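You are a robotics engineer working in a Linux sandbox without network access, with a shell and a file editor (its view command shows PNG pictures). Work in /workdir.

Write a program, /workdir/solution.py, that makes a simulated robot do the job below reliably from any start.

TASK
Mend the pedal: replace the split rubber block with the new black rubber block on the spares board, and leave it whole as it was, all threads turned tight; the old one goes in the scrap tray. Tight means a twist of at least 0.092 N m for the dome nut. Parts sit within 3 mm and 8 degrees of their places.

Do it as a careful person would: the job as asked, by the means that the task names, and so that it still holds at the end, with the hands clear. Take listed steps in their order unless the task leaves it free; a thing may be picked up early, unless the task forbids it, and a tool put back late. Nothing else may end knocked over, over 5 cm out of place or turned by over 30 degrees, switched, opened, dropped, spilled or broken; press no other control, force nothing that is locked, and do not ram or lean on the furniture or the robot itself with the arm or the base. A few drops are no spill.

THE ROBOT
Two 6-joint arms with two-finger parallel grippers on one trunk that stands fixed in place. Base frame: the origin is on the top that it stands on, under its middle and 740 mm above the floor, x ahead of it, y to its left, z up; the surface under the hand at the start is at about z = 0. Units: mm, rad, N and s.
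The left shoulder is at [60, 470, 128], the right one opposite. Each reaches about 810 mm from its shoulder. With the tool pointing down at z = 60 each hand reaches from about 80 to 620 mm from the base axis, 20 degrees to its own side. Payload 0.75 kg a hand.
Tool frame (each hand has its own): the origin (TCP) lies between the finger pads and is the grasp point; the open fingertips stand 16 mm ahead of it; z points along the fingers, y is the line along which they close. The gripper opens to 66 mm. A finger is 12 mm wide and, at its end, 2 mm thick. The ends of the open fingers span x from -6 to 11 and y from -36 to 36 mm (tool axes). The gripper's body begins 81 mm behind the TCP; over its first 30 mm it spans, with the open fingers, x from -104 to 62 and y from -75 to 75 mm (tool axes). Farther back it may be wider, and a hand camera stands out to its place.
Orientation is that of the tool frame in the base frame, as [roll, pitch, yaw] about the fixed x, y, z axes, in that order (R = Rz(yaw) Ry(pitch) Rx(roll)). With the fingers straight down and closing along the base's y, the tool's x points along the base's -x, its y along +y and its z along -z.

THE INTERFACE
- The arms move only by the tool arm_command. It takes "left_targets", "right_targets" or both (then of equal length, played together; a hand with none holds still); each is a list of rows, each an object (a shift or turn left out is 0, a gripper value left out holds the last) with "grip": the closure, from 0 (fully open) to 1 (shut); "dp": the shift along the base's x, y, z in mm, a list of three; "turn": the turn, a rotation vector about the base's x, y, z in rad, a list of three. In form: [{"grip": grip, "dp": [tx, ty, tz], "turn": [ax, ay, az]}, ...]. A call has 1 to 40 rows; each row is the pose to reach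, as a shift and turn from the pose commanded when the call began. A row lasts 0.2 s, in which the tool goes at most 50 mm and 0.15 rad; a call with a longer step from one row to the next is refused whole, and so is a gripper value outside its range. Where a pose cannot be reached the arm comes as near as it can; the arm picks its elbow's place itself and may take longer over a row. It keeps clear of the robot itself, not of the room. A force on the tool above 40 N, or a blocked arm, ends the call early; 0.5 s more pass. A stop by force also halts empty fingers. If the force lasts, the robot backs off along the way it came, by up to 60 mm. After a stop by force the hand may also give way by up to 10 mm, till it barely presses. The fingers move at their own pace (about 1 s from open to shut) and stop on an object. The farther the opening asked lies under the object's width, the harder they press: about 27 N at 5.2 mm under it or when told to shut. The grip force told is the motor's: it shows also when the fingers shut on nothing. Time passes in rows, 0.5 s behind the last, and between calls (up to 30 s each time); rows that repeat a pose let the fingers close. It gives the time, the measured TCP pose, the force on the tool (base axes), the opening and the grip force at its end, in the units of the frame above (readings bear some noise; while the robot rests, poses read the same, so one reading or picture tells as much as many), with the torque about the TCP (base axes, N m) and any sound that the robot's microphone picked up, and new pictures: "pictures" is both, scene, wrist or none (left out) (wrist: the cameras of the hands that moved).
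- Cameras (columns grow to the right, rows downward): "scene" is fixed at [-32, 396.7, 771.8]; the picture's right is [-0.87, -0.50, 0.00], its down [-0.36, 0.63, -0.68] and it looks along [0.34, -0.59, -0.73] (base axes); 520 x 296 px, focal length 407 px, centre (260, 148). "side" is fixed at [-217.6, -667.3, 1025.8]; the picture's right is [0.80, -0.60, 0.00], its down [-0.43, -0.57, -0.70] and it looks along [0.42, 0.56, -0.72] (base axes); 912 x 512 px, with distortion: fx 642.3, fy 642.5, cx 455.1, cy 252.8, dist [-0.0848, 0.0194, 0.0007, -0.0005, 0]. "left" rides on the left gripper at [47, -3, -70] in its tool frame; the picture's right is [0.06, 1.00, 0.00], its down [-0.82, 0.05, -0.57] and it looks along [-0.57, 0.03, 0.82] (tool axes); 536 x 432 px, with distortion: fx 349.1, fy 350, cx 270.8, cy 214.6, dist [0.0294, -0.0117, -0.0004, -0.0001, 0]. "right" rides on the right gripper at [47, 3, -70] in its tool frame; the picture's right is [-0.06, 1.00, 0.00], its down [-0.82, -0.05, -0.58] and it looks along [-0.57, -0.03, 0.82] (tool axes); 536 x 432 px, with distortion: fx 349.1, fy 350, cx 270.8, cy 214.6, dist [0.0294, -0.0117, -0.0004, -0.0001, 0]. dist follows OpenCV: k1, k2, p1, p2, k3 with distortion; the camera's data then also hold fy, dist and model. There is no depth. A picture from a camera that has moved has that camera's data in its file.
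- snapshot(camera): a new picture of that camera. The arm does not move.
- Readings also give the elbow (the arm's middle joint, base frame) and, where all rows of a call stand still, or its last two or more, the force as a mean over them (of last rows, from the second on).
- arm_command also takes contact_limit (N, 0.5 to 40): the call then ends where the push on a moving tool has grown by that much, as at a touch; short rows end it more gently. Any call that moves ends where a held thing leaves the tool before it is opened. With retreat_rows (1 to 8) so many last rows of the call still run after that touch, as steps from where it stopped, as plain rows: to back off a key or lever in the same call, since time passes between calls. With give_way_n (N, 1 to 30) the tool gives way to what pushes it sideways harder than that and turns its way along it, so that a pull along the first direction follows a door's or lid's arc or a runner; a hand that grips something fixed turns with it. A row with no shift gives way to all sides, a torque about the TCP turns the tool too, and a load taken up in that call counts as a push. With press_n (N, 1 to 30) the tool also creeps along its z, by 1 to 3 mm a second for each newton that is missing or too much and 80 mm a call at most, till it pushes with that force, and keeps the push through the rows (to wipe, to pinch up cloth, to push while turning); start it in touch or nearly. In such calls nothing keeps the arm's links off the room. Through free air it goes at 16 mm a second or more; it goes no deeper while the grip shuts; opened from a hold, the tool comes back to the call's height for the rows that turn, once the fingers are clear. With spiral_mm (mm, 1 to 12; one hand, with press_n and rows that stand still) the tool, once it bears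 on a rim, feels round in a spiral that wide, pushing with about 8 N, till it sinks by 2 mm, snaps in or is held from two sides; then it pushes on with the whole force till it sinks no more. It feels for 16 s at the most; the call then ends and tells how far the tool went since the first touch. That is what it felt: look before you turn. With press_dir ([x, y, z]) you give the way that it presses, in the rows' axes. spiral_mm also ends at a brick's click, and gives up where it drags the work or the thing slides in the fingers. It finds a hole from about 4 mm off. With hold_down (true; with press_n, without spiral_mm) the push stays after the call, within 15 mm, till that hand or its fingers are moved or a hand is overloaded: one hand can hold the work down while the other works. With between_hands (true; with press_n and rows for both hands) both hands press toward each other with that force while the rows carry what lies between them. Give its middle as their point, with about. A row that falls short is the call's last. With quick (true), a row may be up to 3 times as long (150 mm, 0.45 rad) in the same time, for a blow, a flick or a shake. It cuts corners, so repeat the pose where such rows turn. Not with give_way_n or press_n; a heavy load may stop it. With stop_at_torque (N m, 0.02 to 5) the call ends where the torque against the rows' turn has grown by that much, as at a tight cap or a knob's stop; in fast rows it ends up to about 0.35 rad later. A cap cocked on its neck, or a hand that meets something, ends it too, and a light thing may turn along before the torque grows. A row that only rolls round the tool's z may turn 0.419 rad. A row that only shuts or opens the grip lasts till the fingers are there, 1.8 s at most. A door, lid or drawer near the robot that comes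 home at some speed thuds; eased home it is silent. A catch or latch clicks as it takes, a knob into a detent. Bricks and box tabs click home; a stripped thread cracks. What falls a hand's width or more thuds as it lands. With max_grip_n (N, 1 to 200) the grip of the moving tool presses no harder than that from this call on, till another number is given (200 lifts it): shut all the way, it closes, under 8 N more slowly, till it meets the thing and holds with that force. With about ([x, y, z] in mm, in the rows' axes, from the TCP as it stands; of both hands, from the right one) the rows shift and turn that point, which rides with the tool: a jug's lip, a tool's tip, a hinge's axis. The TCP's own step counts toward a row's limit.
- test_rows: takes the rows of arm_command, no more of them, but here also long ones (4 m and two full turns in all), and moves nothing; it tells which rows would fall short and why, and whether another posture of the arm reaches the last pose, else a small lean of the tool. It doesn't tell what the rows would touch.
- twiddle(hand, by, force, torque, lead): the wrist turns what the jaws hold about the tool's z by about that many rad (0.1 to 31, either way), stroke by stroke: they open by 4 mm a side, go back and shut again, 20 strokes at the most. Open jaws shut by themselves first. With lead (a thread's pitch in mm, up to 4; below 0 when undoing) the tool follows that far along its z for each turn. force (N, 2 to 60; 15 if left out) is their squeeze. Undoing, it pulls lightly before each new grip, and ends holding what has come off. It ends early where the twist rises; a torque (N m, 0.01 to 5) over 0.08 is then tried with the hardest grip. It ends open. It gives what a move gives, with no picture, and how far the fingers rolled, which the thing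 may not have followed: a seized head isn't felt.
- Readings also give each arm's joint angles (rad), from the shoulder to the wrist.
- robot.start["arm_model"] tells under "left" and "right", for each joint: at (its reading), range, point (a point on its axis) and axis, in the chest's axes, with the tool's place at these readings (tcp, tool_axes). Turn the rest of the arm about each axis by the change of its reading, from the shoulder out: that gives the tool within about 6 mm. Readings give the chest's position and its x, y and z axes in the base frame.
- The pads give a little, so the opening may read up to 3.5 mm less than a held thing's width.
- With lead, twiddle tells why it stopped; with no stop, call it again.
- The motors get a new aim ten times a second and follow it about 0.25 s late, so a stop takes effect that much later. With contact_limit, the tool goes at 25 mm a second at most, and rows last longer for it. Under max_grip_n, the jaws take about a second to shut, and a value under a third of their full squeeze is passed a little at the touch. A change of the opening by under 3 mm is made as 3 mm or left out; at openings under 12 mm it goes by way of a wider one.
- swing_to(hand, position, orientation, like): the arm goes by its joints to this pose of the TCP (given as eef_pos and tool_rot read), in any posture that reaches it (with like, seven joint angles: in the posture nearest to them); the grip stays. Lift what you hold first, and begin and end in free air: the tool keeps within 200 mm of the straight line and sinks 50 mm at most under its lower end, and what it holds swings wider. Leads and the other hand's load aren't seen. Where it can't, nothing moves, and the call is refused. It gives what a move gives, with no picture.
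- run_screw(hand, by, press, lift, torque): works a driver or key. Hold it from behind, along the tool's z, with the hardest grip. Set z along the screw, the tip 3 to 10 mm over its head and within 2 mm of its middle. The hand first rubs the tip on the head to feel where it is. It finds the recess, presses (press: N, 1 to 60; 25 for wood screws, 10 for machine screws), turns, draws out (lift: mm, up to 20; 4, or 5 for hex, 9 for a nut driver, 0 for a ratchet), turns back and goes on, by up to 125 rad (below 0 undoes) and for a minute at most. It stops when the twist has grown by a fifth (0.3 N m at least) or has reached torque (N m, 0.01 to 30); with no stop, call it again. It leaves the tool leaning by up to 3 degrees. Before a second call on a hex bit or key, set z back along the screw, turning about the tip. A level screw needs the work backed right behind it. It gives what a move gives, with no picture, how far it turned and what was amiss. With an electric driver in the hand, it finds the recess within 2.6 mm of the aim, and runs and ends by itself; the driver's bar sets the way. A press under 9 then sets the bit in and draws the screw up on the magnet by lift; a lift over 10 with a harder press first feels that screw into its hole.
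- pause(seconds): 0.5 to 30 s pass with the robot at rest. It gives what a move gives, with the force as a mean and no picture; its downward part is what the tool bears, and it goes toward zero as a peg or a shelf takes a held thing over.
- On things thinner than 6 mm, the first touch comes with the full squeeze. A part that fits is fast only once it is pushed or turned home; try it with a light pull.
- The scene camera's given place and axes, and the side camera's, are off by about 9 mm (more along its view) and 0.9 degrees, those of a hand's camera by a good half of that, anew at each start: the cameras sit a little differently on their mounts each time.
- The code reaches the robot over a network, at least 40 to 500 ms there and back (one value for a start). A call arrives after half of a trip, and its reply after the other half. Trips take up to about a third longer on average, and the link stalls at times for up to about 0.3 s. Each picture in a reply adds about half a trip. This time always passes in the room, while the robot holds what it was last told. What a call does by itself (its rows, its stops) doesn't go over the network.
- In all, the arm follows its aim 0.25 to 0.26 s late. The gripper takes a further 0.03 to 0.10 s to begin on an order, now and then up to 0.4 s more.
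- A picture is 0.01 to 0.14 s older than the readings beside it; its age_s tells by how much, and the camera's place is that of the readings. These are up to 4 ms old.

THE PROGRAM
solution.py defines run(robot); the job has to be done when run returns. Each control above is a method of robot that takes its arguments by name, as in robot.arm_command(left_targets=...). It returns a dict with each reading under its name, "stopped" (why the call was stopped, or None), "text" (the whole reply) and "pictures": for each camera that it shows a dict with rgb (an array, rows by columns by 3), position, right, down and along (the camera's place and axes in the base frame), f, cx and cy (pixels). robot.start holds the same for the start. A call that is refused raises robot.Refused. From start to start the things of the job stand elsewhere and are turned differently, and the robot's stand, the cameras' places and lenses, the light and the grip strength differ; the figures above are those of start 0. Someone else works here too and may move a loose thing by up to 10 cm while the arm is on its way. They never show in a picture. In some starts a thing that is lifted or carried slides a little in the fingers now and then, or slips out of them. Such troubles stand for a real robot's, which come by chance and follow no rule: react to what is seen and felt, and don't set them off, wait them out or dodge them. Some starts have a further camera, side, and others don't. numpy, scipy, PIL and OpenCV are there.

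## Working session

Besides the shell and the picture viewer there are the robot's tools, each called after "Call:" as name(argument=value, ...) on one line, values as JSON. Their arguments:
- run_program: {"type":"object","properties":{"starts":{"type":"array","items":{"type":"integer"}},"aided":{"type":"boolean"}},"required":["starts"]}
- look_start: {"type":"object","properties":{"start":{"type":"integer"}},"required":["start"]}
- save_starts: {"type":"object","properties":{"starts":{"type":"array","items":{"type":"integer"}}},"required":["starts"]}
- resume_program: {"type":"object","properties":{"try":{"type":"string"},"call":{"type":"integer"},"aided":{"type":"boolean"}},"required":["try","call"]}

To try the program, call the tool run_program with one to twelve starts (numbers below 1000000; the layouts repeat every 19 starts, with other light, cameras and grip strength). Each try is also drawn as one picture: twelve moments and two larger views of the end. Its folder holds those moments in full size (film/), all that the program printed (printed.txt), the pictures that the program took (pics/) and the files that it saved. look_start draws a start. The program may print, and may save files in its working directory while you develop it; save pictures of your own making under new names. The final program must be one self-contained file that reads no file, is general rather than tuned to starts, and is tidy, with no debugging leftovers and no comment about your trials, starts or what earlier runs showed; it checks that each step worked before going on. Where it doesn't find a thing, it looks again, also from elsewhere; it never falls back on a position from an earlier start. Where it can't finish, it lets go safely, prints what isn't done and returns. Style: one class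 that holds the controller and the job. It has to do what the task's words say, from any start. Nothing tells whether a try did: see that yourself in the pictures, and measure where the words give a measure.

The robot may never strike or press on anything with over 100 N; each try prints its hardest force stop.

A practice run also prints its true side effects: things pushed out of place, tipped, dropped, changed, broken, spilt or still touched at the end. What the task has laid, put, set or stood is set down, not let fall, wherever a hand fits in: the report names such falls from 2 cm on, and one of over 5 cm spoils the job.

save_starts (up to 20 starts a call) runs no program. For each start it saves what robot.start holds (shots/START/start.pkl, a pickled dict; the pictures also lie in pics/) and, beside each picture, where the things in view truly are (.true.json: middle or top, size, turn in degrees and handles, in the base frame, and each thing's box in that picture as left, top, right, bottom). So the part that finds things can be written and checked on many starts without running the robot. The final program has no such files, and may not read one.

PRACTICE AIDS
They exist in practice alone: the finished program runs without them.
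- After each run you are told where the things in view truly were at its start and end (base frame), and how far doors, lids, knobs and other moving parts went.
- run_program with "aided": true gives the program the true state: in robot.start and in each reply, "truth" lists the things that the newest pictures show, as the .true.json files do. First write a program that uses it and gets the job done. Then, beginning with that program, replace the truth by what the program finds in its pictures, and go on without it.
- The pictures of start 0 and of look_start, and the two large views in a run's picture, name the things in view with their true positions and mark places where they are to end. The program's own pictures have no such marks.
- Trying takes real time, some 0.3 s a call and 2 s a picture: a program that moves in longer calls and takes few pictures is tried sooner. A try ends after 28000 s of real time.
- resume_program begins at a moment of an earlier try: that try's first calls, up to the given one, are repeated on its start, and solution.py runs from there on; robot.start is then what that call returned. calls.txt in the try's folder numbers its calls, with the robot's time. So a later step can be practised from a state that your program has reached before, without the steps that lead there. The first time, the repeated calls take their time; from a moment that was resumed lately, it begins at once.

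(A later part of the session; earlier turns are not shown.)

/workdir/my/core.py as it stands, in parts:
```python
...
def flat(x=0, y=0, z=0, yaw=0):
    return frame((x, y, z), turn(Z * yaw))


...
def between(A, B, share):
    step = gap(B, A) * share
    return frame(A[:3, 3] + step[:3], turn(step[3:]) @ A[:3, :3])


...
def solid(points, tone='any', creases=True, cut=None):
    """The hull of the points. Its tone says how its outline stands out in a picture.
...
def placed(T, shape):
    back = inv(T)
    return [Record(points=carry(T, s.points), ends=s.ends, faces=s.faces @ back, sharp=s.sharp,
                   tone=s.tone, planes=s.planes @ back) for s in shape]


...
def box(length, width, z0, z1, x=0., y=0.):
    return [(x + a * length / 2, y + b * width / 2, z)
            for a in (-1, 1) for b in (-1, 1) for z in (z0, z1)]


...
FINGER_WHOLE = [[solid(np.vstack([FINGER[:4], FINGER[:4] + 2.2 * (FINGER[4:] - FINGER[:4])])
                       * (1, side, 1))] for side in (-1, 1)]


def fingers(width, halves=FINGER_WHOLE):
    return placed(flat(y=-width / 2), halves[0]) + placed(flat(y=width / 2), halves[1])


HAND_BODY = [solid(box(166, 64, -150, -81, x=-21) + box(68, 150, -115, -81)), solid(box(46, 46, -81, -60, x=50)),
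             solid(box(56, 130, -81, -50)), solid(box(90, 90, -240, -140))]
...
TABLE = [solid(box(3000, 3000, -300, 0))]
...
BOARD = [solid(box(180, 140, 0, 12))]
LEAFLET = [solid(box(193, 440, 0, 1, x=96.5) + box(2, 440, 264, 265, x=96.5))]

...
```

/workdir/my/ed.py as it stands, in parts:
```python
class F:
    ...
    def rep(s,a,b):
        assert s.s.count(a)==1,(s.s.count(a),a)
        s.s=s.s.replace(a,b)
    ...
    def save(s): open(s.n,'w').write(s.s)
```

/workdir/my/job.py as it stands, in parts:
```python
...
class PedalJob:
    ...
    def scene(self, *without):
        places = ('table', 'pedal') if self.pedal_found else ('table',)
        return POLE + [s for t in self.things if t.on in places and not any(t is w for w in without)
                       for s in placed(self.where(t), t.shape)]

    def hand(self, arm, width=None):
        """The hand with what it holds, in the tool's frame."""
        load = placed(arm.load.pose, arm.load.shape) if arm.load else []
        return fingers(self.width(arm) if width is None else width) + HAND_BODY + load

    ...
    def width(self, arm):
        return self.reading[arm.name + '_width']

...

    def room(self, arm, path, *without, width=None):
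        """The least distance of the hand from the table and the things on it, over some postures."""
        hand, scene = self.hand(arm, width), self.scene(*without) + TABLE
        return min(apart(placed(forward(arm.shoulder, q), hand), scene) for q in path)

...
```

```bash
cd /workdir/my; sed -n 420,780p job.py
```

```text
        if not paler or abs(np.median(paler)) < .2:
            raise RuntimeError('neither block looks split')
        if np.median(paler) < 0:
            self.pedal = self.pedal @ spun(Z, PI)
        self.kept.shape = BLOCK

    def support(self, point, thing):
        """The height of the top that a thing at this point stands on."""
        for below, height in ((self.holder, 35), (self.tray, 4), (self.board, 12)):
            if below.on and below is not thing and thing is not self.tray:
                if (placed(self.where(below), below.shape)[0].planes @ np.r_[point[:2], 3, 1] < 0).all():
                    return height
        return 0

    def screens(self, thing):
        """What may hide a loose thing, or be taken for it."""
        return self.scene(thing, self.board) + placed(self.pedal, FRAME)

    def fit_thing(self, view, thing, pose):
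        """A thing's pose near a given one, with a score that is 0 if it doesn't look like being there."""
        level, hand = frame(pose[:3, 3]), self.fingers_in(view) + self.load_in(view)
        if thing.on == 'pedal':
            spread, reaches, cover = (1, 1, 4, .02, .02, .15), (8, 4, 3), self.scene(thing)
        else:
            spread, reaches = (8, 8, 1, .005, .005, .15), (20, 12, 6, 3, 3)
            cover = [s for s in self.screens(thing) if s.tone != 'red']
        found = fit(view, placed(inv(level) @ pose, thing.shape), level, spread, hand + cover, reaches)
        pose = found.pose @ inv(level) @ pose
        if thing is self.tray:
            pose = flat(*pose[:2, 3], 0, yaw_of(pose))
        fill = filled(view, placed(pose, thing.shape), hand)
        self.note('fit', thing.name, round(found.score, 2), int(found.length), round(fill, 2), gap(found.pose, level) * (1, 1, 1, 57, 57, 57), pose[2, 2].round(1))
        coloured = thing.on == 'pedal' or fill > (.2 if thing is self.plate else .35)
        return Record(pose=pose, score=found.score * (found.length > 18 and coloured))

    def track(self, view, thing, poses=None, least=None):
        """Follows a thing in a picture from near by, or from the best of some poses; tells whether it is there."""
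        fits = [self.fit_thing(view, thing, pose) for pose in ([self.where(thing)] if poses is None else poses)]
        found = max(fits, key=lambda f: f.score, default=Record(score=0))
        if found.score < (least or (.24 if thing.shape is NUT else .34)):
            return False
        if thing.on != 'pedal':
            thing.pose = found.pose
        elif thing.shape is NUT:
            thing.pose = flat(*thing.pose[:3, 3], yaw_of(inv(self.pedal) @ found.pose))
        else:
            thing.pose = inv(self.pedal) @ found.pose
        return True

    def examine(self, view, thing):
        """Makes out in a close picture which way up a loose nut or the plate rests, and tells whether it is there."""
        middle = carry(thing.pose, Z * 7)
        foot = flat(*middle[:2], self.support(middle, thing), yaw_of(thing.pose))
        yaws = [np.arange(0, period - .01, PI / 9) if thing.shape is NUT else [0] for period in (HEX, HEX, 2 * PI)]
        return self.track(view, thing, [foot @ spun(Z, yaw) @ rest for rest, some in zip(thing.rests, yaws)
                                        for yaw in some], .3)

    def see(self, view, thing):
        if thing.on == 'pedal':
            self.see_pedal(view)
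        elif not self.track(view, thing):
            raise RuntimeError(f'the {thing.name} is not where it was')

    def look_at(self, point, distance, which=0, across=0 * X):
        """A picture of a point from one of the handiest viewpoints, if need be from farther off.

        across: a direction that is better seen from the side.
        """
        def awkward(q):
            T = forward(arm.shoulder, q)
            return 8 * T[2, 2] + .3 * abs(q[5]) + 3 * abs(T[:3, 0] @ across)

        arms = sorted(self.arms, key=lambda arm: (arm.load is not None, norm(point - arm.shoulder)))
        for farther, arm in itertools.product((1, 1.5, 2.2), arms):
            choice = sorted(self.viewpoints(arm, point, np.array([1, 1.22]) * distance * farther, 20), key=awkward)
            if choice:
                self.use(arm)
                self.travel(arm, choice[which % len(choice)], None if arm.load else 66)
                return self.look(arm)
        raise RuntimeError('no hand gets a view')

    def find_pedal(self):
        for which in range(3):
            if which == 2:
                self.locate_pedal(self.survey())
            found = self.fit_pedal(self.look_at(carry(self.pedal, Z * 80), 265, 5 * which))
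            if found:
                self.pedal, self.holder.sure = flat(*found.pose[:2, 3], 0, yaw_of(found.pose)), True
                return
        raise RuntimeError('the pedal is not to be seen')

    def inspect(self, thing, point):
        """Looks closely for a thing round a point of the table, and tells whether it is there."""
        view = self.look_at(point, 195, self.tries)
        before, last = (thing.on, thing.pose), self.where(thing)
        poses = [last] if thing.on == 'table' else []
        for m in match(view, thing.shape, thing.rests, self.fingers_in(view) + self.load_in(view) + self.screens(thing)):
            ray = view.camera[:3, 3] - m.pose[:3, 3]
            raised = [(height, frame(ray / ray[2] * height) @ m.pose) for height in (35, 12, 4, 0)]
            poses.append(facing(next((T for height, T in raised if self.support(T[:3, 3], thing) == height), m.pose), last))
            self.note('match', round(m.overlap, 2), round(m.share, 2), poses[-1][:3, 3], m.pose[2, 2].round(1))
        thing.on, poses = 'table', [pose for pose in poses if norm(pose[:2, 3] - point[:2]) < 130]
        found = self.track(view, thing, poses, .15 if thing.shape is NUT else thing.hold and .44 - .02 * self.tries)
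        if found and thing.shape is NUT:
            found = self.examine(self.look_at(thing.pose[:3, 3], 135, self.tries), thing)
        if found and thing is self.plate:
            found = self.examine(self.look_at(thing.pose[:3, 3], 150, self.tries, thing.pose[:3, 0]), thing)
        if not found:
            thing.on, thing.pose = before
        return found

    def guesses(self, thing):
        """Points round which a thing may be: where it was last, then where new pictures suggest."""
        def was_taken(point):
            return not self.free[cell_of(point)] and not self.support(point, thing)

        if thing.on:
            spot = self.where(thing)[:3, 3]
            yield np.r_[spot[:2], self.support(spot, thing) + thing.rests[0][2, 3]]
        for fresh in (False, True)[bool(thing.on):]:
            views = self.survey() if fresh else self.views
            points = [pose[:3, 3] for pose in self.candidates(views, thing.shape, thing.rests, self.screens(thing))]
            yield from (sorted(points, key=was_taken) if thing.on else points)[:3]

    def find(self, thing):
        """Makes sure where the pedal is, and a thing: on its rod or anywhere on the table."""
        if not self.holder.sure:
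            self.find_pedal()
        if not thing.sure and thing.on == 'pedal':
            view = self.look_at(self.where(thing)[:3, 3], 150, self.tries)
            self.see_pedal(view, thing)
            thing.sure = self.track(view, thing)
        thing.sure = thing.sure or any(self.inspect(thing, point) for point in self.guesses(thing))
        if not thing.sure:
            raise RuntimeError(f'the {thing.name} is not to be seen')

    # ------------------------------------------------------------ holding things

    def take(self, arm, thing):
        """Notes that a thing is now square between the fingers."""
        T = inv(self.tool(arm)) @ self.where(thing)
        face = T[:3, np.argmax(np.abs(T[1, :3]))]
        R = turn(np.cross(face * np.sign(face[1]), Y))
        thing.pose, thing.on, arm.load = frame(T[:3, 3] * (1, 0, 1), R @ T[:3, :3]), 'arm', thing

    def leave(self, arm):
        """Notes that the held thing is now on its rod, if it is over it, or else on the table."""
        thing, T = arm.load, self.where(arm.load)
        thing.pose, thing.on, arm.load = T, 'table', None
        T = inv(self.pedal) @ T
        if norm(gap(T, thing.seat)[:2]) < 6:
            thing.pose, thing.on = flat(*thing.seat[:3, 3], yaw_of(T)), 'pedal'

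    def holds(self, arm, thing):
        return -3.6 < self.width(arm) - thing.hold.across < (6 if thing.on == 'table' or arm.load else 2.5)

    def see_load(self, view):
        """Measures how the held thing lies between the fingers, in which it may have slid or swung."""
        thing, pinch = view.arm.load, flat(z=TIP - 4)
        if not self.holds(view.arm, thing):
            raise RuntimeError(f'the {thing.name} has slipped out')
        there, inside = view.camera @ inv(view.arm.mount) @ pinch, inv(pinch) @ thing.pose
        shape = placed(np.diag([1, thing.hold.squashed, 1, 1]) @ inside, thing.shape)
        cover = self.fingers_in(view)
        spread = (2, .3, 2, .005, .02 if thing.shape is NUT else .06, .01)
        found = fit(view, shape, there, spread, cover, (12, 6, 3, 3))
        if found.score < .42:
            moves = itertools.product((-4, 0, 4), (-6, 0, 6), (-.4, -.2, 0, .2, .4))
            other = max((fit(view, shape, there @ frame((x, 0, z), turn(Y * swung)), spread, cover, (12, 6, 3, 3))
                         for x, z, swung in moves), key=lambda f: f.score * (f.length > found.length / 2))
            self.note('other', round(found.score, 2), round(other.score, 2))
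            found = other if other.score > max(found.score + .15, .42) else found
        self.note('load', round(found.score, 2), int(found.length), untwist(inv(there) @ found.pose) * (1, 1, 1, 57, 57, 57))
        thing.pose = pinch @ inv(there) @ found.pose @ inside

    def strain(self, arm, thing, pose, lift, on_rod):
        """How awkward it is for an arm to hold a thing at a pose and to rise from it; infinite if it cannot."""
        give = .12 if thing.shape is NUT else .01 if on_rod else .05
        postures = [self.posture(arm, flat(z=z) @ pose, give) for z in (0, lift)]
        if any(q is None for q in postures):
            return np.inf
        blind = on_rod * 10 * max(0, .72 + (pose @ arm.mount)[2, 2])
        return blind + 5 * (1 + pose[2, 2]) + sum(.002 * q[5] ** 2 + max(0, .9 - q[2]) ** 2 for q in postures)

    def clear(self, pose, thing, margin=9.):
        """Whether the open hand has room round a thing at that pose."""
        scene, tips = self.scene(thing), placed(pose, fingers(thing.hold.opening))
        return (apart(tips, TABLE) > 0 and apart(placed(pose, HAND_BODY), scene + TABLE) > margin
                and apart(tips, scene) > 1.5)

    def best_goal(self, arm, thing, held, place, bound=np.inf):
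        """The strain and the pose of the easiest of a place's goals for a thing held like that; or None."""
        base = self.where(place.base) if place.base else flat()
        tools = base @ np.array(place.goals) @ inv(held)
        least = place.costs + 5 * (1 + tools[:, 2, 2])
        best = bound, None
        for k in np.argsort(least):
            if least[k] < best[0] - .02 and -tools[k, 2, 2] > np.cos(place.steepest + .1):
                strain = place.costs[k] + self.strain(arm, thing, tools[k], place.entry + 12, place.entry > 0)
                if strain < best[0] and self.clear(tools[k], thing, 9 if place.base else 18):
                    best = strain, place.goals[k]
        return None if best[1] is None else best

    def lift_for(self, thing):
        return ROD_TOP + 12 - thing.pose[2, 3] - thing.hold.foot if thing.on == 'pedal' else 25

    def grasps(self, thing, there, askew=PI):
        """Ways to grasp a thing at a pose, the easiest first: strain, arm, twin, and the tool's pose on that.

        askew: the largest angle between the fingers and the thing's own downward direction.
        """
        hold, ways, choices = thing.hold, [], []
        if abs(there[2, 2]) > .7:
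            pinch = frame(hold.under) @ spun(X, PI) if there[2, 2] < 0 and hold.under else flat(z=hold.pinch)
            ways = [(0, twin, side @ pinch @ pointing_down(0 * Z, 0, lean)) for twin in hold.twins
                    for side in hold.sides for lean in (0, .2, -.2, .4, -.4, .6, -.6, .75, -.75)]
        else:
            skews = np.arange(12) * PI / 6 if thing.shape is NUT else (0, PI)
            for twin, skew, lean in itertools.product(hold.twins[:1 if thing.shape is NUT else 2], skews,
                                                      (0, .3, -.3, .52, -.52, .62, -.62, .7, -.7)):
                T = there @ twin
                tool = pointing_down(carry(T, Z * hold.pinch), np.arctan2(T[1, 2], T[0, 2]) + skew, lean)
                ways.append((2 * abs(np.sin(skew)), twin, inv(T) @ tool @ flat(x=-3.5)))
        for (cost, twin, grasp), arm, depth in itertools.product(ways, self.arms, (hold.depth, hold.depth / 3)):
            grasp = grasp @ flat(z=depth - TIP)
            tool = there @ twin @ grasp
            if tool[2, 2] < -.7 and -grasp[2, 2] >= np.cos(askew):
                strain = self.strain(arm, thing, tool, self.lift_for(thing), thing.on == 'pedal')
                choices.append((cost + strain + 1 - depth / hold.depth, arm, twin, grasp))
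        return sorted((choice for choice in choices if choice[0] < np.inf), key=lambda choice: choice[0])

    def can_stand_up(self, thing, there):
        """Whether a thing that lies at a pose could be grasped so that the hand can stand it on its foot."""
        return any(self.clear(there @ twin @ grasp, thing, 12) for _, _, twin, grasp in self.grasps(thing, there, .96))

    def best_grasp(self, thing, place):
        """The arm, the twin of the thing and the tool's pose on it that best take it to a place; or None."""
        there = self.where(thing)
        best, goals = (np.inf, None), {}
        for strain, arm, twin, grasp in self.grasps(thing, there):
            if strain < best[0] - .05 and self.clear(there @ twin @ grasp, thing):
                key = arm.name, (grasp.round(3) + 0.).tobytes()
                goals[key] = goal = goals[key] if key in goals else self.best_goal(arm, thing, inv(grasp), place, best[0] - strain)
                if goal and strain + goal[0] < best[0]:
                    best = strain + goal[0], (arm, twin, grasp)
        return best[1]

    def use(self, arm):
        """Gets the other arm out of the way."""
        for other in self.arms:
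            if other is not arm and norm(self.joints(other) - self.home(other)) > .2:
                self.travel(other, self.home(other))

    def come_to(self, arm, thing, target):
        """Brings the open fingers round a thing, looking on the way. target() is the tool's pose there."""
        self.use(arm)
        self.travel(arm, self.reach(arm, target() @ flat(z=-50)), thing.hold.opening)
        for back in (50, 25):
            self.go(arm, target() @ flat(z=-back), near=2, tries=2)
            self.see(self.look(arm), thing)
        self.go(arm, target(), step=8)

    def close_on(self, arm, thing):
        self.grip(arm, 0)
        if not self.holds(arm, thing):
            thing.sure = False
            raise RuntimeError(f'the fingers missed the {thing.name}')

    def rise(self, arm, by, step=6., until=None):
        self.follow(arm, self.line(arm, self.joints(arm), flat(z=by) @ self.tool(arm), step), until=until)

    def pick(self, arm, thing, grasp):
        self.come_to(arm, thing, lambda: self.where(thing) @ grasp)
        self.see(self.look(arm), thing)
        self.close_on(arm, thing)
        lift = self.lift_for(thing)
        self.take(arm, thing)
        self.rise(arm, lift)

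    def hover(self, arm, place, goal):
        """Brings the held thing just over its goal, looking on the way. Gives the goal in the base frame."""
        def there():
            return self.where(place.base) @ goal if place.base else goal

        def tool(height):
            return flat(z=place.entry + height) @ there() @ inv(arm.load.pose)

        self.use(arm)
        aside = frame(tool(22)[:3, 0] * (-25, -25, 0)) @ tool(22)
        hides_rod = place.entry > 20 and self.room(arm, [self.reach(arm, aside)]) > 9
        start = aside if hides_rod else tool(22)
        if norm(gap(self.tool(arm), start)[:3]) > 40:
            self.travel(arm, self.reach(arm, start))
        if hides_rod:
            self.go(arm, aside, near=3, step=8, tries=2)
            self.see_pedal(self.look(arm))
        for height, near in ((22, 2), (5, .7), (5, .7), (5, .7)):
            self.go(arm, tool(height), near=near, step=8)
            view = self.look(arm)
            self.see_load(view)
            if place.base and not hides_rod:
                self.see(view, place.base)
            off = gap(self.tool(arm), tool(5))
            self.note('hover', off * (1, 1, 1, 57, 57, 57))
            if norm(off[:2]) < (.8 if place.entry else 4) and height == 5:
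                break
        return there()

    def lower(self, arm, pose, step=2.):
        """Lowers the held thing toward a pose, and tells by how much it stays above."""
        self.follow(arm, self.line(arm, self.joints(arm), pose @ inv(arm.load.pose), step))
        off = gap(self.where(arm.load), pose)
        self.note('lower', off * (1, 1, 1, 57, 57, 57), self.reading[arm.name + '_wrist_force'])
        return off[2]

    def thread(self, arm, place, goal):
        """Gets the held thing onto the end of its rod, feeling round for the hole if it stays on the rim."""
        depth = 20 if place.entry > 20 else 7
        for _ in range(4):
            there = self.hover(arm, place, goal)
            target, sank = flat(z=place.entry - depth) @ there, False
            if self.lower(arm, target) > depth / 2 + 1.3:
                self.follow(arm, [self.joints(arm)] * 2, until='', press_n=4, spiral_mm=3, press_dir=[0, 0, -1])
                sank = 'it sank' in (self.reading['stopped'] or '')
                self.note('felt', gap(self.where(arm.load), target) * (1, 1, 1, 57, 57, 57))
            off = gap(self.where(arm.load), target)
            if off[2] < depth / 2 + (3.5 if sank else 2) and norm(off[:2]) < 4.5:
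                return there
            self.rise(arm, 21 + depth - off[2])
        raise RuntimeError(f'the {arm.load.name} does not go onto its rod')

    def withdraw(self, arm, by=35):
        self.follow(arm, self.line(arm, self.joints(arm), self.tool(arm) @ flat(z=-by), 8))

    def put(self, arm, place, goal):
        thing = arm.load
        goal = (self.thread if place.entry else self.hover)(arm, place, goal)
        blocked = gap(self.where(thing), goal)[2] > 12 and self.lower(arm, flat(z=4) @ goal, 5) > 25
        if blocked or not 0 < place.entry <= 7 and self.lower(arm, flat(z=-3) @ goal) > 10:
            self.free[norm(CELLS - goal[:3, 3] * (1, 1, 0), axis=2) < 40] = 0
            raise RuntimeError(f'something is in the {thing.name}\'s way')
        self.leave(arm)
        self.grip(arm, thing.hold.opening)
        self.withdraw(arm)
        view, thing.sure = self.look(arm), False
        if thing.on == 'pedal':
            self.see_pedal(view, thing)
        thing.sure = (self.examine if thing.shape is NUT and thing.on == 'table' else self.track)(view, thing)
        if not thing.sure:
            raise RuntimeError(f'the {thing.name} is not where it was put')

    def hand_over(self, giver):
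        """Turns the held plate over: the other hand takes it from the opposite side."""
        thing, taker = giver.load, next(arm for arm in self.arms if arm is not giver)
        meeting = {arm.name: frame((250, 0, 300), np.c_[Z, -arm.side * X, -arm.side * Y]) for arm in self.arms}
        self.use(giver)
        self.travel(giver, self.reach(giver, meeting[giver.name] @ flat(z=-100)))
        self.travel(taker, self.reach(taker, meeting[taker.name] @ flat(z=-100)), 66)
        self.go(giver, meeting[giver.name] @ flat(z=-TIP), near=5)
        self.see_load(self.look(giver))
        pose = self.where(thing)
```

```bash
cd /workdir/my; sed -n 780,1100p job.py; cat build.py harness.py ed.py dev_stub.py
```

```text
        pose = self.where(thing)
        grasp = max((side @ pointing_down(Z * (thing.hold.pinch - thing.hold.depth + TIP)) for side in thing.hold.sides),
                    key=lambda grasp: (pose @ grasp)[2, 0])
        for back in (50, 22):
            self.go(taker, pose @ grasp @ flat(z=-back), near=2, tries=2)
            view = self.look(taker)
            found = fit(view, thing.shape, pose, (8, 8, 8, .05, .05, .05), self.fingers_in(view), (20, 12, 6, 3, 3))
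            self.note('pass', round(found.score, 2), int(found.length), untwist(inv(pose) @ found.pose) * (1, 1, 1, 57, 57, 57))
            pose = found.pose if found.score > .3 else pose
        self.go(taker, pose @ grasp, step=8, near=1.5, tries=2)
        self.close_on(taker, thing)
        giver.load, taker.load, thing.pose = None, thing, inv(self.tool(taker)) @ pose
        self.take(taker, thing)
        self.grip(giver, 66)
        for arm in (giver, taker):
            self.withdraw(arm, 80)

    def bring(self, thing, place):
        """Takes a thing to a place, by way of the table if one grasp won't do."""
        for _ in range(4):
            self.find(thing)
            if place.base:
                self.find(place.base)
            if thing.on != 'arm':
                choice = self.best_grasp(thing, place) or self.best_grasp(thing, self.free_place(thing, place))
                if choice is None:
                    break
                arm, twin, grasp = choice
                thing.pose = thing.pose @ twin
                self.note('grasp', thing.name, arm.name, rotvec((grasp @ spun(Y, PI))[:3, :3]), grasp[:3, 3])
                self.pick(arm, thing, grasp)
            if thing is self.plate and thing.pose[2, 2] > 0:
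                self.hand_over(self.holder_of(thing))
            arm = self.holder_of(thing)
            goal = self.best_goal(arm, thing, thing.pose, place)
            if goal:
                return self.put(arm, place, goal[1])
            self.note('relay')
            self.set_down(arm, place)
        raise RuntimeError(f'there is no way to take the {thing.name} to its place')

    def set_down(self, arm, onward=None):
        place = self.free_place(arm.load, onward)
        goal = self.best_goal(arm, arm.load, arm.load.pose, place)
        if goal is None:
            raise RuntimeError(f'there is no room for the {arm.load.name}')
        self.put(arm, place, goal[1])

    # ------------------------------------------------------------ places

    def tray_place(self):
        """A place has goals, relative to its base, with their costs. A rod ends `entry` above the goal."""
        spots = [(x, y) for x in (-30, 0, 30) for y in (-15, 0, 15)]
        yaws = np.arange(8) * PI / 4
        return Record(base=self.tray, goals=[flat(x, y, 4 + 33, yaw) for x, y in spots for yaw in yaws],
                      costs=np.repeat(norm(spots, axis=1) / 300, len(yaws)), entry=0., steepest=1.)

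    def free_place(self, thing, onward=None):
        """Spots of bare table, the better the roomier and the nearer to the pedal.

        onward: the place where the thing goes next; the arm nearest to it has to reach the spot.
        """
        def distance(points):
            return np.min([(points @ s.planes[:, :3].T + s.planes[:, 3]).max(-1) for s in self.scene(thing)], axis=0)

        ways = [(0, thing.rests[0])]
        if thing.shape is NUT:
            ways += [(1, flat(z=2) @ spun(X, tilt)) for tilt in (.35, -.35)]
        if thing.shape is NUT and self.where(thing)[2, 2] < -.7:
            ways.append((5, flat(z=9) @ spun(Y, 1.9) @ flat(z=-7)))
        elif max((self.where(thing) @ twin)[2, 2] for twin in thing.hold.twins) < .7:
            ways.append((5, thing.rests[-1]))
        poses = np.array([flat(*spot, k * PI / 4) for spot in CELLS[::5, ::5][self.free[::5, ::5] > 20]
                          for k in range(8)]).reshape(-1, 4, 4)
        spots, corners = poses[:, :3, 3], thing.shape[0].points[::2]
        spans = {arm.name: norm((spots - arm.shoulder)[:, :2], axis=1) for arm in self.arms}
        awkward = norm(spots - self.pedal[:3, 3], axis=1) / 500 - np.minimum(distance(spots + Z * 115), 115) / 150
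        if onward and onward.base:
            arm = self.nearer_arm(self.where(onward.base) @ onward.goals[0])
            awkward += np.maximum(spans[arm.name] - 530, 0) / 60
        goals, costs = [], []
        for cost, way in ways:
            under = carry(way, np.vstack([corners, corners / 2, 0 * Z])) * (1, 1, 0) + Z / 2
            under = under @ poses[:, :3, :3].transpose(0, 2, 1) + spots[:, None]
            room = np.minimum(distance(under) - 12, self.free[cell_of(under)]).min(1)
            cost = cost + awkward - np.minimum(room, 45) / 100
            order = np.argsort(cost)
            best = sorted({k for span in spans.values() for k in order[((room > 12) & (span < 560))[order]][:160]})
            if abs(way[2, 2]) < .5:
                best = [k for k in best[::3] if self.can_stand_up(thing, poses[k] @ way)]
            goals += list(poses[best] @ way)
            costs += list(cost[best])
        if not goals:
            raise RuntimeError(f'there is no room for the {thing.name}')
        return Record(base=None, goals=goals, costs=np.array(costs) - min(costs), entry=0., steepest=1.)

    def rod_place(self, thing):
        goals = [thing.seat @ twin for twin in thing.hold.twins if twin[2, 2] > 0]
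        return Record(base=self.holder, goals=goals, costs=np.zeros(len(goals)),
                      entry=ROD_TOP - thing.seat[2, 3] - thing.hold.foot, steepest=.4 if thing.shape is NUT else .7)

    def nearer_arm(self, pose):
        return min(self.arms, key=lambda arm: norm(pose[:3, 3] - arm.shoulder))

    # ------------------------------------------------------------ the nuts

    def wrench(self, arm, nut, roll):
        """The tool's pose on a nut that is on its rod, with the last joint at roll."""
        hold = nut.hold
        q = self.reach(arm, pointing_down(carry(self.where(nut), Z * (hold.pinch - hold.depth + TIP))))
        T = forward(arm.shoulder, np.r_[q[:5], roll])
        return frame(carry(self.where(nut), Z * hold.pinch), T[:3, :3]) @ flat(z=hold.depth - TIP)

    def free_roll(self, arm, nut):
        """The widest range of the last joint in which the hand turns freely on a nut."""
        rolls, scene = np.linspace(-2.85, 2.85, 39), self.scene(nut)
        free = [apart(placed(self.wrench(arm, nut, roll), HAND_BODY), scene) > 14 for roll in rolls]
        runs = [[roll for roll, _ in run] for clear, run in itertools.groupby(zip(rolls, free), lambda pair: pair[1])
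                if clear]
        run = max(runs, key=len, default=[])
        if len(run) < 10:
            raise RuntimeError(f'there is no room to turn the {nut.name}')
        return run[0], run[-1]

    def on_flats(self, arm, nut, limits):
        """The angle of the last joint, just inside the first limit, at which the fingers face the nut's flats."""
        turned = yaw_of(inv(self.wrench(arm, nut, limits[0])) @ self.where(nut))
        way = np.sign(limits[1] - limits[0])
        return limits[0] + way * (way * turned % HEX)

    def come_to_nut(self, nut, way):
        """Gives the arm whose open fingers are now round the nut, and its limits for turning that way."""
        self.find(nut)
        arm = self.nearer_arm(self.where(nut))
        limits = self.free_roll(arm, nut)[::way]
        self.come_to(arm, nut, lambda: self.wrench(arm, nut, self.on_flats(arm, nut, limits)))
        return arm, limits

    def grip_nut(self, arm, nut, limits):
        """Takes a new grip on a nut, at the first limit of the last joint."""
        for _ in range(3):
            if self.width(arm) < nut.hold.opening - 4:
                self.grip(arm, nut.hold.opening)
            roll = self.on_flats(arm, nut, limits)
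            self.follow(arm, self.roll(self.joints(arm), roll))
            pose = self.wrench(arm, nut, roll)
            if norm(gap(pose, self.tool(arm))[:3]) > 1.5:
                self.go(arm, pose, near=1.5, tries=3)
            self.close_on(arm, nut)
            if gap(self.tool(arm), pose)[2] < 4:
                break

    def turn_nut(self, arm, nut, to, step=.4, **options):
        """Turns the gripped nut till the last joint is at an angle, and tells whether it got there."""
        q = self.joints(arm)
        through = self.follow(arm, self.roll(q, to, step), **options)
        angle = q[5] - self.joints(arm)[5]
        height = np.clip(nut.pose[2, 3] + angle / (2 * PI) * PITCH, NUT_SEAT, NUT_FREE)
        nut.pose = flat(*nut.seat[:2, 3], height, yaw_of(nut.pose) + angle)
        return through

    def undo(self, nut):
        """Unscrews a nut, and ends holding it over its rod."""
        arm, limits = self.come_to_nut(nut, -1)
        turns = (NUT_FREE - nut.pose[2, 3]) / PITCH + .35
        while turns > -4:
            self.grip_nut(arm, nut, limits)
            turns -= (self.joints(arm)[5] - limits[1]) / (2 * PI)
            self.turn_nut(arm, nut, limits[1])
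            self.note('undo', nut.pose[2, 3], self.reading[arm.name + '_wrist_force'], self.width(arm))
            if turns < 0:
                before = self.tool(arm)
                self.rise(arm, 28, 4, until='left the tool')
                self.note('pull', gap(self.tool(arm), before), self.reading[arm.name + '_wrist_force'], self.width(arm))
                if self.tool(arm)[2, 3] - before[2, 3] > 15 and self.holds(arm, nut):
                    nut.pose = inv(self.pedal) @ self.tool(arm) @ inv(before) @ self.where(nut)
                    return self.take(arm, nut)
                if self.holds(arm, nut):
                    self.follow(arm, self.line(arm, self.joints(arm), before, 4))
        raise RuntimeError(f'the {nut.name} does not come off')

    def pull_on(self, arm, nut, limits):
        """Turns a nut on a little with a new grip, and gives the twist that this took."""
        roll = min(self.joints(arm)[5] - .7, limits[1] - HEX - .3)
        self.grip_nut(arm, nut, (max(roll, limits[0]), limits[1]))
        twists = []
        for _ in range(3):
            self.turn_nut(arm, nut, self.joints(arm)[5] + .07, .05)
            twists.append(self.reading[arm.name + '_wrist_torque'][2])
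        self.note('twist', twists, self.width(arm))
        if np.mean(twists) > TIGHT:
            nut.pose = nut.pose @ spun(Z, .14)
        return np.mean(twists)

    def do_up(self, nut):
        """Screws a nut down till it is tight, and gives the twist; None if it jams or finds no thread."""
        arm, limits = self.come_to_nut(nut, 1)
        snug, twists, turns = nut.pose[2, 3] < NUT_SEAT + 1.5, [0, 0], 0
        while min(twists[-2:]) < TIGHT and turns < 11 and len(twists) < 16:
            if snug:
                twists.append(self.pull_on(arm, nut, limits))
                snug = twists[-1] > TIGHT / 2
            else:
                self.grip_nut(arm, nut, limits)
                turns += (limits[1] - self.joints(arm)[5]) / (2 * PI)
                snug = not self.turn_nut(arm, nut, limits[1], .4 if nut.pose[2, 3] > NUT_SEAT + 2 else .2,
                                         until='torque', stop_at_torque=.11)
                self.note('do up', nut.pose[2, 3], snug, self.reading[arm.name + '_wrist_torque'][2], self.width(arm))
        self.grip(arm, nut.hold.opening)
        self.withdraw(arm)
        return twists[-1] if nut.pose[2, 3] < NUT_SEAT + 1.2 and min(twists[-2:]) >= TIGHT else None

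    # ------------------------------------------------------------ the steps

    def take_off(self, thing):
        """Takes a nut or the plate off the pedal, and sets it down on the table."""
        self.find(thing)
        if thing.on == 'pedal' and thing.shape is NUT:
            self.undo(thing)
        if thing.on == 'arm':
            self.set_down(self.holder_of(thing), self.rod_place(thing))
        elif thing.on == 'pedal':
            self.bring(thing, self.free_place(thing, self.rod_place(thing)))

    def scrap(self, thing):
        for _ in range(2):
            self.find(thing)
            self.find(self.tray)
            if thing.on == 'table' and self.support(thing.pose[:3, 3], thing) == 4:
                return
            self.bring(thing, self.tray_place())
        raise RuntimeError(f'the {thing.name} does not stay in the tray')

    def put_on(self, thing):
        """Sets a block or the plate on its rods, and checks that it sits there."""
        for _ in range(3):
            self.find(thing)
            if thing.on == 'pedal':
                offs = [gap(thing.pose, goal) for goal in self.rod_place(thing).goals]
                if any(norm(off[:3]) < 3 and norm(off[3:]) < .12 for off in offs):
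                    thing.pose = flat(*thing.seat[:3, 3], yaw_of(thing.pose))
                    return
            self.bring(thing, self.rod_place(thing))
        raise RuntimeError(f'the {thing.name} does not sit right')

    def fasten(self, nut):
        self.find(nut)
        if nut.on != 'pedal':
            self.bring(nut, self.rod_place(nut))
            nut.pose = flat(*nut.seat[:3, 3], yaw_of(nut.pose))
        twist = self.do_up(nut)
        if twist is None:
            self.undo(nut)
            raise RuntimeError(f'the {nut.name} did not run down its thread')
        print(f'The {nut.name} is tight at about {twist:.2f} N m.')

    def recover(self):
        """After a mishap: notes what has been lost, lifts the hands clear and doubts what it knew."""
        self.reading = self.robot.pause(seconds=.5)
        for arm in self.arms:
            if arm.load and not self.holds(arm, arm.load):
                arm.load.sure = False
                self.leave(arm)
            if not arm.load:
                self.grip(arm, max(22, self.width(arm) + 6) if self.width(arm) < 55 else 66)
            if self.tool(arm)[2, 3] < 225:
                self.rise(arm, 235 - self.tool(arm)[2, 3], 8)
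            self.reset(arm, self.motors(arm)[0])
        self.holder.sure = False
        for thing in self.things:
            thing.sure &= thing.on != 'table'

    def attempt(self, step, *things):
        """Runs a step till it works, and tells whether it did."""
        for self.tries in range(7):
            try:
                if self.tries:
                    self.recover()
                step(*things)
                return True
            except (RuntimeError, self.robot.Refused) as trouble:
                self.note('TROUBLE', trouble)
                print(f'Trouble: {trouble}.')
        return False

    def let_go(self, arm):
        """Lowers the held thing where the hand is till it touches something, and opens."""
        bottom = min(s.points[:, 2].min() for s in placed(self.tool(arm), self.hand(arm)))
        path = self.line(arm, self.joints(arm), flat(z=-bottom) @ self.tool(arm), 5)
        self.follow(arm, path, until='', contact_limit=15)
        opening = arm.load.hold.opening
        self.leave(arm)
        self.grip(arm, opening)
        self.withdraw(arm)

    def clear_off(self):
        """Sets down what is still held, and takes both hands away from the work."""
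        for arm in self.arms:
            if arm.load:
                (self.set_down if self.tries < 3 else self.let_go)(arm)
        for arm in self.arms:
            if norm(self.joints(arm) - self.home(arm)) > .2:
                self.travel(arm, self.home(arm))

    def run(self):
        first, second = self.nuts
        steps = [('find the pedal', self.get_ready),
                 ('find the scrap tray', self.find, self.tray),
                 ('find the new block', self.find, self.new),
                 ('take off the first nut', self.take_off, first),
                 ('take off the second nut', self.take_off, second),
                 ('take off the end plate', self.take_off, self.plate),
                 ('put the split block in the tray', self.scrap, self.old),
                 ('fit the new block', self.put_on, self.new),
                 ('fit the end plate', self.put_on, self.plate),
                 ('fasten the second nut', self.fasten, second),
                 ('fasten the first nut', self.fasten, first)]
        while steps and self.attempt(*steps[0][1:]):
            del steps[0]
        self.attempt(self.clear_off)
        print('Not done: ' + '; '.join(step[0] for step in steps) + '.' if steps else 'The pedal is mended.')
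import re
core=open('/workdir/my/core.py').read(); job=open('/workdir/my/job.py').read()
job=job.replace('from core import *\n\n','').replace("    def note(self, *words):\n        pass\n\n","")
job=''.join(l for l in job.splitlines(True) if not l.lstrip().startswith('self.note('))
head='''"""Mends the pedal: swaps its split rubber block for the new one and does up both dome nuts.

The hands' cameras find everything. Shapes of the parts are fitted to the pictures' edges, and pictures of the
fingers and of the pedal from several sides tell the errors of each arm and camera. Each step checks its result;
after a mishap the hands lift clear, the things are looked for anew and the step is tried again.
"""
'''
open('/workdir/my/final.py','w').write(head+core+'\n\n'+job+'\n\ndef run(robot):\n    PedalJob(robot).run()\n')
import pickle,time,os,traceback,copy
from dbg import *
class Logged:
    """records calls"""
    def __init__(s,r): s.r=r; s.start=r.start; s.Refused=r.Refused; s.n=0; s.f=open('log.txt','w'); s.truth=None
    def __getattr__(s,name):
        def call(**k):
            s.n+=1
            try: o=getattr(s.r,name)(**k)
            except s.Refused as e:
                s.note(f'#{s.n} {name} REFUSED',e); raise
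            if name=='snapshot': s.truth=o.get('truth')
            h=k.get('hand') or ('left' if 'left_targets' in k else 'right' if 'right_targets' in k else None)
            if h and h+'_width' in o:
                keep=[l for l in o['text'].split('\n') if not l.startswith(('left_','right_','chest','t:','stops so far','left joints','right joints'))]
                ex={a:b for a,b in k.items() if not a.endswith('_targets') and name!='swing_to'}
                s.f.write(f"#{s.n} {name[:3]} {h[0]} r{len(k.get(h+'_targets',[]))} {ex or ''} t {o['t']} p {o[h+'_eef_pos']} F {o[h+'_wrist_force']} Tz {o[h+'_wrist_torque'][2]} w {o[h+'_width']} g {o[h+'_gripper_force']} q6 {o[h+'_joint angles'][6]} {'!! '+' / '.join(keep) if keep else ''}\n")
            else: s.f.write(f"#{s.n} {name} {k if name!='test_rows' else o['text']}\n")
            s.f.flush(); return o
        return call
    def note(s,*a): print(*a,file=s.f); s.f.flush()
from job import *
NAMES={'holder':'pedal holder','end plate':'pedal end plate','first dome nut':'dome nut','second dome nut':'dome nut','split block':'split rubber block','new block':'black rubber block','sound block':'black rubber block','scrap tray':'scrap tray'}
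MID={'holder':67,'end plate':5.2,'first dome nut':7.7,'second dome nut':7.7,'scrap tray':15}
class Dev(PedalJob):
    skip=0
    def note(s,*a): s.robot.note('   ',*a)
    def state(s):
        d={k:v for k,v in s.__dict__.items() if k not in('robot','views','pedal_fits','reading')}
        d['reading']={k:v for k,v in s.reading.items() if k!='pictures'}; d['calls']=s.robot.n
        fits=[a.finger_fits for a in s.arms]
        for a in s.arms: a.finger_fits=[]
        b=pickle.dumps(d)
        for a,f in zip(s.arms,fits): a.finger_fits=f
        return b
    def look(s,arm):
        v=super().look(arm)
        os.makedirs('st',exist_ok=True)
        pickle.dump((s.state(),arm.name,cv2.imencode('.webp',v.rgb,[cv2.IMWRITE_WEBP_QUALITY,101])[1],{k:x for k,x in v.__dict__.items() if k not in('rgb','arm')},s.robot.truth),open(f'st/v{s.robot.n}.pkl','wb'))
        if s.robot.truth and s.free is not None and len(s.pedal_fits)!=1 and getattr(s,'step',0)>0:
            for t in s.things:
                c=[u for u in s.robot.truth if u['name']==NAMES.get(t.name) and 'centre' in u]
                if t.on and c:
                    p=carry(s.where(t),Z*MID.get(t.name,0)); u=min(c,key=lambda u:norm(p-u['centre'])); e=np.array(u['centre'])-p
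                    key=(t.name,tuple(u['centre']))
                    if t.on=='arm' or (norm(e)>9 and (len(c)>1 or not u['name'].startswith(('dome','black'))) and key not in s.__dict__.setdefault('told',set())):
                        s.note('truth' if t.on=='arm' else 'OFF',t.name,t.on,u['centre'],'yaw',u['yaw'],'tilt',u.get('tilt'),'err',e.round(1)); s.__dict__.setdefault('told',set()).add(key)
        return v
    def attempt(s,step,*things):
        k=s.step=getattr(s,'count',0); 
        if k<s.skip: s.count=k+1; return True
        os.makedirs('st',exist_ok=True)
        open(f'st/s{k}.pkl','wb').write(s.state())
        if k==1: pickle.dump([{a:b for a,b in v.__dict__.items() if a!='arm'}|{'name':v.arm.name} for v in s.views],open('st/views.pkl','wb'))
        s.robot.note('STEP',k,step.__name__,[t.name for t in things],'after call',s.robot.n,'t',s.reading['t'])
        s.count=k+1
        if k>=getattr(s,'stop',99): raise SystemExit
        return super().attempt(step,*things)
def rundir(run): return sorted(glob.glob(f'/workdir/runs/{run}*'))[0]
def unstate(b,robot=None,cls=Dev):
    j=cls.__new__(cls); j.__dict__.update(pickle.loads(b)); j.views=[]; j.pedal_fits=[]
    for t in j.things:
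        if t.name.endswith('nut'): t.shape,t.hold,t.rests=NUT,NUT_HOLD,NUT_RESTS
        if t.name.endswith('plate'): t.shape,t.hold,t.rests=PLATE,PLATE_HOLD,PLATE_RESTS
        if t.name.endswith('block'): t.hold,t.rests,t.shape=BLOCK_HOLD,BLOCK_RESTS,SPLIT_BLOCK if t.shape[0].tone=='grey' else BLOCK
    if robot is not None: j.robot=Logged(robot); j.robot.n=j.calls; j.reading={**j.reading,**robot.start}
    else: j.robot=Record(note=print,n=j.calls)
    return j
def restore(run,k,robot=None,cls=Dev):
    d=rundir(run); j=unstate(open(f'{d}/st/s{k}.pkl','rb').read(),robot,cls)
    if os.path.exists(d+'/st/views.pkl'):
        j.views=[Record(arm=j.arms[v['name']=='right'],**v) for v in pickle.load(open(d+'/st/views.pkl','rb'))]
    j.skip=k; j.count=0
    return j
def view(run,n):
    b,name,im,d,truth=pickle.load(open(f'{rundir(run)}/st/v{n}.pkl','rb')); j=unstate(b)
    v=Record(rgb=cv2.imdecode(im,1),arm=j.arms[name=='right'],truth=truth,**d); return j,v
def go(j):
    try: j.run()
    except SystemExit: pass
    except Exception: j.note('CRASH',traceback.format_exc()); print(traceback.format_exc())
def restore_at(run,n,robot):
    b,name,im,d,truth=pickle.load(open(f'{rundir(run)}/st/v{n}.pkl','rb')); j=unstate(b,robot)
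    d=rundir(run); j.views=[Record(arm=j.arms[v['name']=='right'],**v) for v in pickle.load(open(d+'/st/views.pkl','rb'))]
    j.skip=j.step; j.count=0
    return j,j.arms[name=='right']
class Fuzz(Dev):
    """lets chosen loads fall, to practise the recovery"""
    def take(s,arm,thing):
        super().take(arm,thing); s.origin=s.tool(arm)[:3,3].copy()
    def follow(s,arm,path,width=None,until=None,**o):
        key=arm.load and (arm.load.name,s.step)
        if key in s.drops and not o:
            for k,q in enumerate(path):
                if norm(forward(arm.shoulder,q)[:3,3]-s.origin)>s.drops[key]:
                    del s.drops[key]
                    super().follow(arm,path[:k+1]); s.note('DROP',key,s.where(arm.load)[:3,3])
                    super().follow(arm,[s.joints(arm)],arm.load.hold.across+8); super().follow(arm,[s.joints(arm)],0)
                    raise RuntimeError('practice drop')
        return super().follow(arm,path,width,until,**o)
def resume(robot,cls=Dev):
    """finds the logged step that began at this moment"""
    t=robot.start['t']; best=[]
    for f in glob.glob('/workdir/runs/*/log.txt'):
        for l in open(f):
            if l.startswith('STEP'):
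                tt=float(l.split()[-1])
                if abs(tt-t)<8:
                    run,k=f.split('/')[-2],int(l.split()[1])
                    if k and run[:3]>='031' and os.path.exists(f[:-7]+f'st/s{k}.pkl'):
                        r=pickle.load(open(f[:-7]+f'st/s{k}.pkl','rb'))['reading']
                        best.append((abs(tt-t)+sum(norm(np.subtract(r[a+'_eef_pos'],robot.start[a+'_eef_pos'])) for a in('left','right')),run,k))
    d,run,k=min(best); j=restore(run,k,robot,cls); j.note('resumed',run,k,d)
    if j.views: pickle.dump([{a:b for a,b in v.__dict__.items() if a!='arm'} for v in j.views],open((os.makedirs('st',exist_ok=True),'st/views.pkl')[1],'wb'))
    return j
def lay_upside_down(j):
    t=j.plate; j.step=8
    arm,twin,grasp=j.best_grasp(t,j.rod_place(t)); j.pick(arm,t,grasp)
    keep=t.hold.sides; t.hold.sides=[flat(x=-27,z=9.5)@spun(X,PI),flat(x=27,z=9.5)@spun(Z,PI)@spun(X,PI)]
    try: j.hand_over(arm)
    finally: t.hold.sides=keep
    j.set_down(j.holder_of(t)); t.sure=False; t.pose=flat(*t.pose[:2,3],0,yaw_of(t.pose))
class F:
    def __init__(s,n): s.n=n; s.s=open(n).read()
    def rep(s,a,b):
        assert s.s.count(a)==1,(s.s.count(a),a)
        s.s=s.s.replace(a,b)
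    def between(s,a,b,new):
        assert s.s.count(a)==1,(s.s.count(a),a)
        i=s.s.index(a); k=s.s.index(b,i); s.s=s.s[:i]+new+s.s[k:]
    def save(s): open(s.n,'w').write(s.s)
import sys; sys.path.insert(0,'/workdir/my')
from harness import *
def run(robot):
    go(Dev(Logged(robot)))
```

```bash
cd /workdir/my; python build.py; cp final.py ../solution.py; cat t38.py; echo ------; cat t35.py; echo -----; cat dbg.py; cat m.sh l.sh; ls ../runs | tail -30
```

```text
from harness import *
import sys
SH=[solid(box(193, 420, 0, 1, x=96.5) + box(2, 420, 264, 265, x=96.5))]
for d in sorted(glob.glob('/workdir/runs/03[12]*')):
    run=d.split('/')[-1]; j=restore(run,3)
    tr={}
    for f in sorted(glob.glob(d+'/st/v[0-9]*.pkl'),key=lambda f:int(f.split('/v')[-1][:-4]))[:26]:
        for u in pickle.load(open(f,'rb'))[4] or []: tr[u['name']]=u
    u=tr['pedal leaflet']; P=facing(flat(*tr['pedal holder']['centre'][:2],0,np.radians(tr['pedal holder']['yaw'])),j.pedal)
    T=j.pedal@inv(P)@flat(*u['centre'][:2],0,np.radians(u['yaw']+90))@flat(-96.5)
    pose=j.leaflet.pose@flat(-10)
    fits=[fit(v,SH,pose,(10,25,.5,.003,.003,.06),j.fingers_in(v)+j.screens(j.leaflet),(24,12,6,3)) for v in j.views]
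    fits.sort(key=lambda f:-f.score*f.length)
    print(run,end=' ')
    for f in fits[:4]:
        e=inv(T)@f.pose; print('|',round(f.score,2),int(f.length),e[:2,3].round(),round(57*yaw_of(e),1),end=' ')
    print()
------
from harness import *
import sys,time
for run,k in (('035_start12',8),('037_start17',8),('032_start26',9),):
    j=restore(run,k); j.note=lambda *a:None
    t=j.plate if k==8 else j.nuts[1]
    print(run,t.pose[:3,3],t.pose[2,2],'leaflet',j.leaflet.pose[:2,3],yaw_of(j.leaflet.pose),'pedal',j.pedal[:2,3], 'in pedal frame',(inv(j.pedal)@t.pose)[:3,3])
    scene=j.scene(t)+TABLE; res=[]; t0=time.time()
    for x in ((-40,0,40) if k==8 else (0,)):
        p=carry(t.pose,(x,0,3.4 if k==8 else 7))
        for yaw,lean,tilt in itertools.product(np.arange(0,2*PI,PI/6),(0,.25,-.25,.5,-.5,.7,-.7),(0,.25,-.25,.5,-.5,.75,-.75)):
            T=pointing_down(p,yaw,lean)@spun(X,tilt)@flat(z=-TIP)
            arms=[a.name for a in j.arms if j.posture(a,T) is not None]
            if arms:
                res.append((round(apart(placed(T,HAND_BODY),scene),1),round(apart(placed(T,fingers(0)),scene[:-1]),1),x,round(yaw,2),lean,tilt,arms))
    res.sort(reverse=True); print(len(res),time.time()-t0,sum(r[0]>5 and r[1]>1 for r in res))
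    for r in res[:6]: print('  ',r)
-----
from core import *
import pickle,glob
def grid(ims,nc):
    h=max(i.shape[0] for i in ims); w=max(i.shape[1] for i in ims); nr=(len(ims)+nc-1)//nc
    o=np.zeros((nr*h,nc*w,3),np.uint8)
    for k,i in enumerate(ims): o[k//nc*h:k//nc*h+i.shape[0],k%nc*w:k%nc*w+i.shape[1]]=i
    return o
def save(im,n='z1.png'): cv2.imwrite('/workdir/my/'+n,np.ascontiguousarray(im[...,::-1]))
def draw(v,shapes,cover=(),sc=2,crop=None,txt=None,gamma=.8):
    im=cv2.resize((255*(np.clip(v.rgb,0,255)/255.)**gamma).astype(np.uint8),None,fx=sc,fy=sc,interpolation=cv2.INTER_CUBIC if sc>1 else cv2.INTER_AREA)
    if len(shapes):
        o=outline(v,placed(inv(v.camera),shapes),placed(inv(v.camera),cover),step=3.5/sc)
        for u in (o.uv+.5)*sc-.5: im[int(round(u[1])),int(round(u[0]))]=(0,255,0)
    if crop: im=im[int(crop[1]*sc):int(crop[3]*sc),int(crop[0]*sc):int(crop[2]*sc)].copy()
    if txt is not None: cv2.putText(im,str(txt),(4,14),0,.45,(255,255,0),1,cv2.LINE_AA)
    return im
np.set_printoptions(linewidth=200,suppress=True,precision=2)
#!/bin/bash
# m.sh run step [width]: compact log of one step; runs of fits are cut to the best
awk -v s="$2" '/^STEP/{on=($2==s)} on' /workdir/runs/$1/log.txt | grep -v "^    go \|^    undo\|^    do up\|^    other" | grep "^[^#]\|!!\|snapshot" | sed 's/  */ /g; s/\[ /[/g; s/ \]/]/g; s/; the commanded.*//; s/ p \[.*Tz/ Tz/; s/ snapshot.*: /:/; s/ dome nut//' | awk '/^ fit/{n++; sc=($3+0>0)?$3:$4; if(n==1||sc>b){b=sc;l=$0}; next} {if(n){print l (n>1?" /"n:""); n=0}; print} END{if(n)print l}' | awk '/^#.*}$/{printf "%s", $1; next}{print}' | cut -c1-${3:-120}
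#!/bin/bash
# l.sh run [width] : short log of a run (exact folder name if there is one)
ds=/workdir/runs/${1}; [ -d $ds ] || ds=$(ls -d /workdir/runs/${1}*)
for d in $ds; do echo $d
grep -v "^    go \|^    cal " $d/log.txt | grep "^[^#]\|!!\|REFUSED" | sed 's/  */ /g; s/\[ /[/g; s/ \]/]/g; s/; the commanded.*//; s/ p \[.*Tz/ Tz/' | cut -c1-${2:-160}; done
031_start17
031_start19
031_start2
031_start20
031_start27
031_start36
031_start44
031_start8
032_start21
032_start22
032_start24
032_start25
032_start26
032_start8
033_start100
033_start101
033_start102
033_start103
033_start104
033_start105
033_start106
033_start107
033_start108
033_start109
034_start109
034_start128
035_start12
036_start16
037_start17
038_start20
```

```bash
cd /workdir/my; cp job.py old/job_038.py; cp core.py old/core_038.py; cat > /tmp/e.py <<'EOF'
from ed import F
c=F('core.py')
c.between("HAND_BODY = [","POLE =","""FINGER_BASE = [[solid(box(56, 22, -70, -42, y=18 * side))] for side in (-1, 1)]
GRIPPER = [solid(points) for points in (box(44, 150, -95, -70, x=4), box(64, 28, -92, -67, x=31),
                                        box(128, 60, -138, -95, x=-50), box(84, 84, -240, -130))]


def fingers(width, halves=FINGER_WHOLE):
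    return placed(flat(y=-width / 2), halves[0]) + placed(flat(y=width / 2), halves[1])


def hand_body(width):
    return GRIPPER + fingers(width, FINGER_BASE)


""")
c.rep("""                       * (1, side, 1))] for side in (-1, 1)]


def fingers(width, halves=FINGER_WHOLE):
    return placed(flat(y=-width / 2), halves[0]) + placed(flat(y=width / 2), halves[1])


FINGER_BASE""","""                       * (1, side, 1))] for side in (-1, 1)]
FINGER_BASE""")
c.rep("LEAFLET = [solid(box(193, 440, 0, 1, x=96.5) + box(2, 440, 264, 265, x=96.5))]",
"LEAFLET, LEAFLET_WITH_MARGIN = ([solid(box(193, width, 0, 1, x=96.5) + box(2, width, 264, 265, x=96.5))]\n                                for width in (420, 480))")
c.save()
j=F('job.py')
j.rep("return fingers(self.width(arm) if width is None else width) + HAND_BODY + load","return fingers(self.width(arm)) + hand_body(self.width(arm)) + load")
j.rep("def hand(self, arm, width=None):","def hand(self, arm):")
j.rep("def room(self, arm, path, *without, width=None):","def room(self, arm, path):")
j.rep("hand, scene = self.hand(arm, width), self.scene(*without) + TABLE","hand, scene = self.hand(arm), self.scene() + TABLE")
j.save()
EOF
PYTHONPATH=. python /tmp/e.py; grep -n "self.room(\|self.hand(\|HAND_BODY\|self.clear(\|LEAFLET\|leaflet" job.py
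```

```text
57:        self.leaflet, self.board = self.add('leaflet', LEAFLET), self.add('spares board', BOARD)
197:        hand, scene = self.hand(arm), self.scene() + TABLE
211:            room = min(25, self.room(arm, up[-1:] + across))
250:            if q is not None and self.room(arm, [q]) > room:
364:        """Finds the leaflet, the board and the free parts of the table."""
365:        plan = table_plan(self.views, [self.fingers_in(view) + self.scene(self.leaflet, self.board)
367:        for thing, pose in ((self.leaflet, leaflet_on(plan)), (self.board, board_on(plan))):
607:        return (apart(tips, TABLE) > 0 and apart(placed(pose, HAND_BODY), scene + TABLE) > margin
619:                if strain < best[0] and self.clear(tools[k], thing, 9 if place.base else 18):
653:        return any(self.clear(there @ twin @ grasp, thing, 12) for _, _, twin, grasp in self.grasps(thing, there, .96))
660:            if strain < best[0] - .05 and self.clear(there @ twin @ grasp, thing):
709:        hides_rod = place.entry > 20 and self.room(arm, [self.reach(arm, aside)]) > 9
896:        free = [apart(placed(self.wrench(arm, nut, roll), HAND_BODY), scene) > 14 for roll in rolls]
1067:        bottom = min(s.points[:, 2].min() for s in placed(self.tool(arm), self.hand(arm)))
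```

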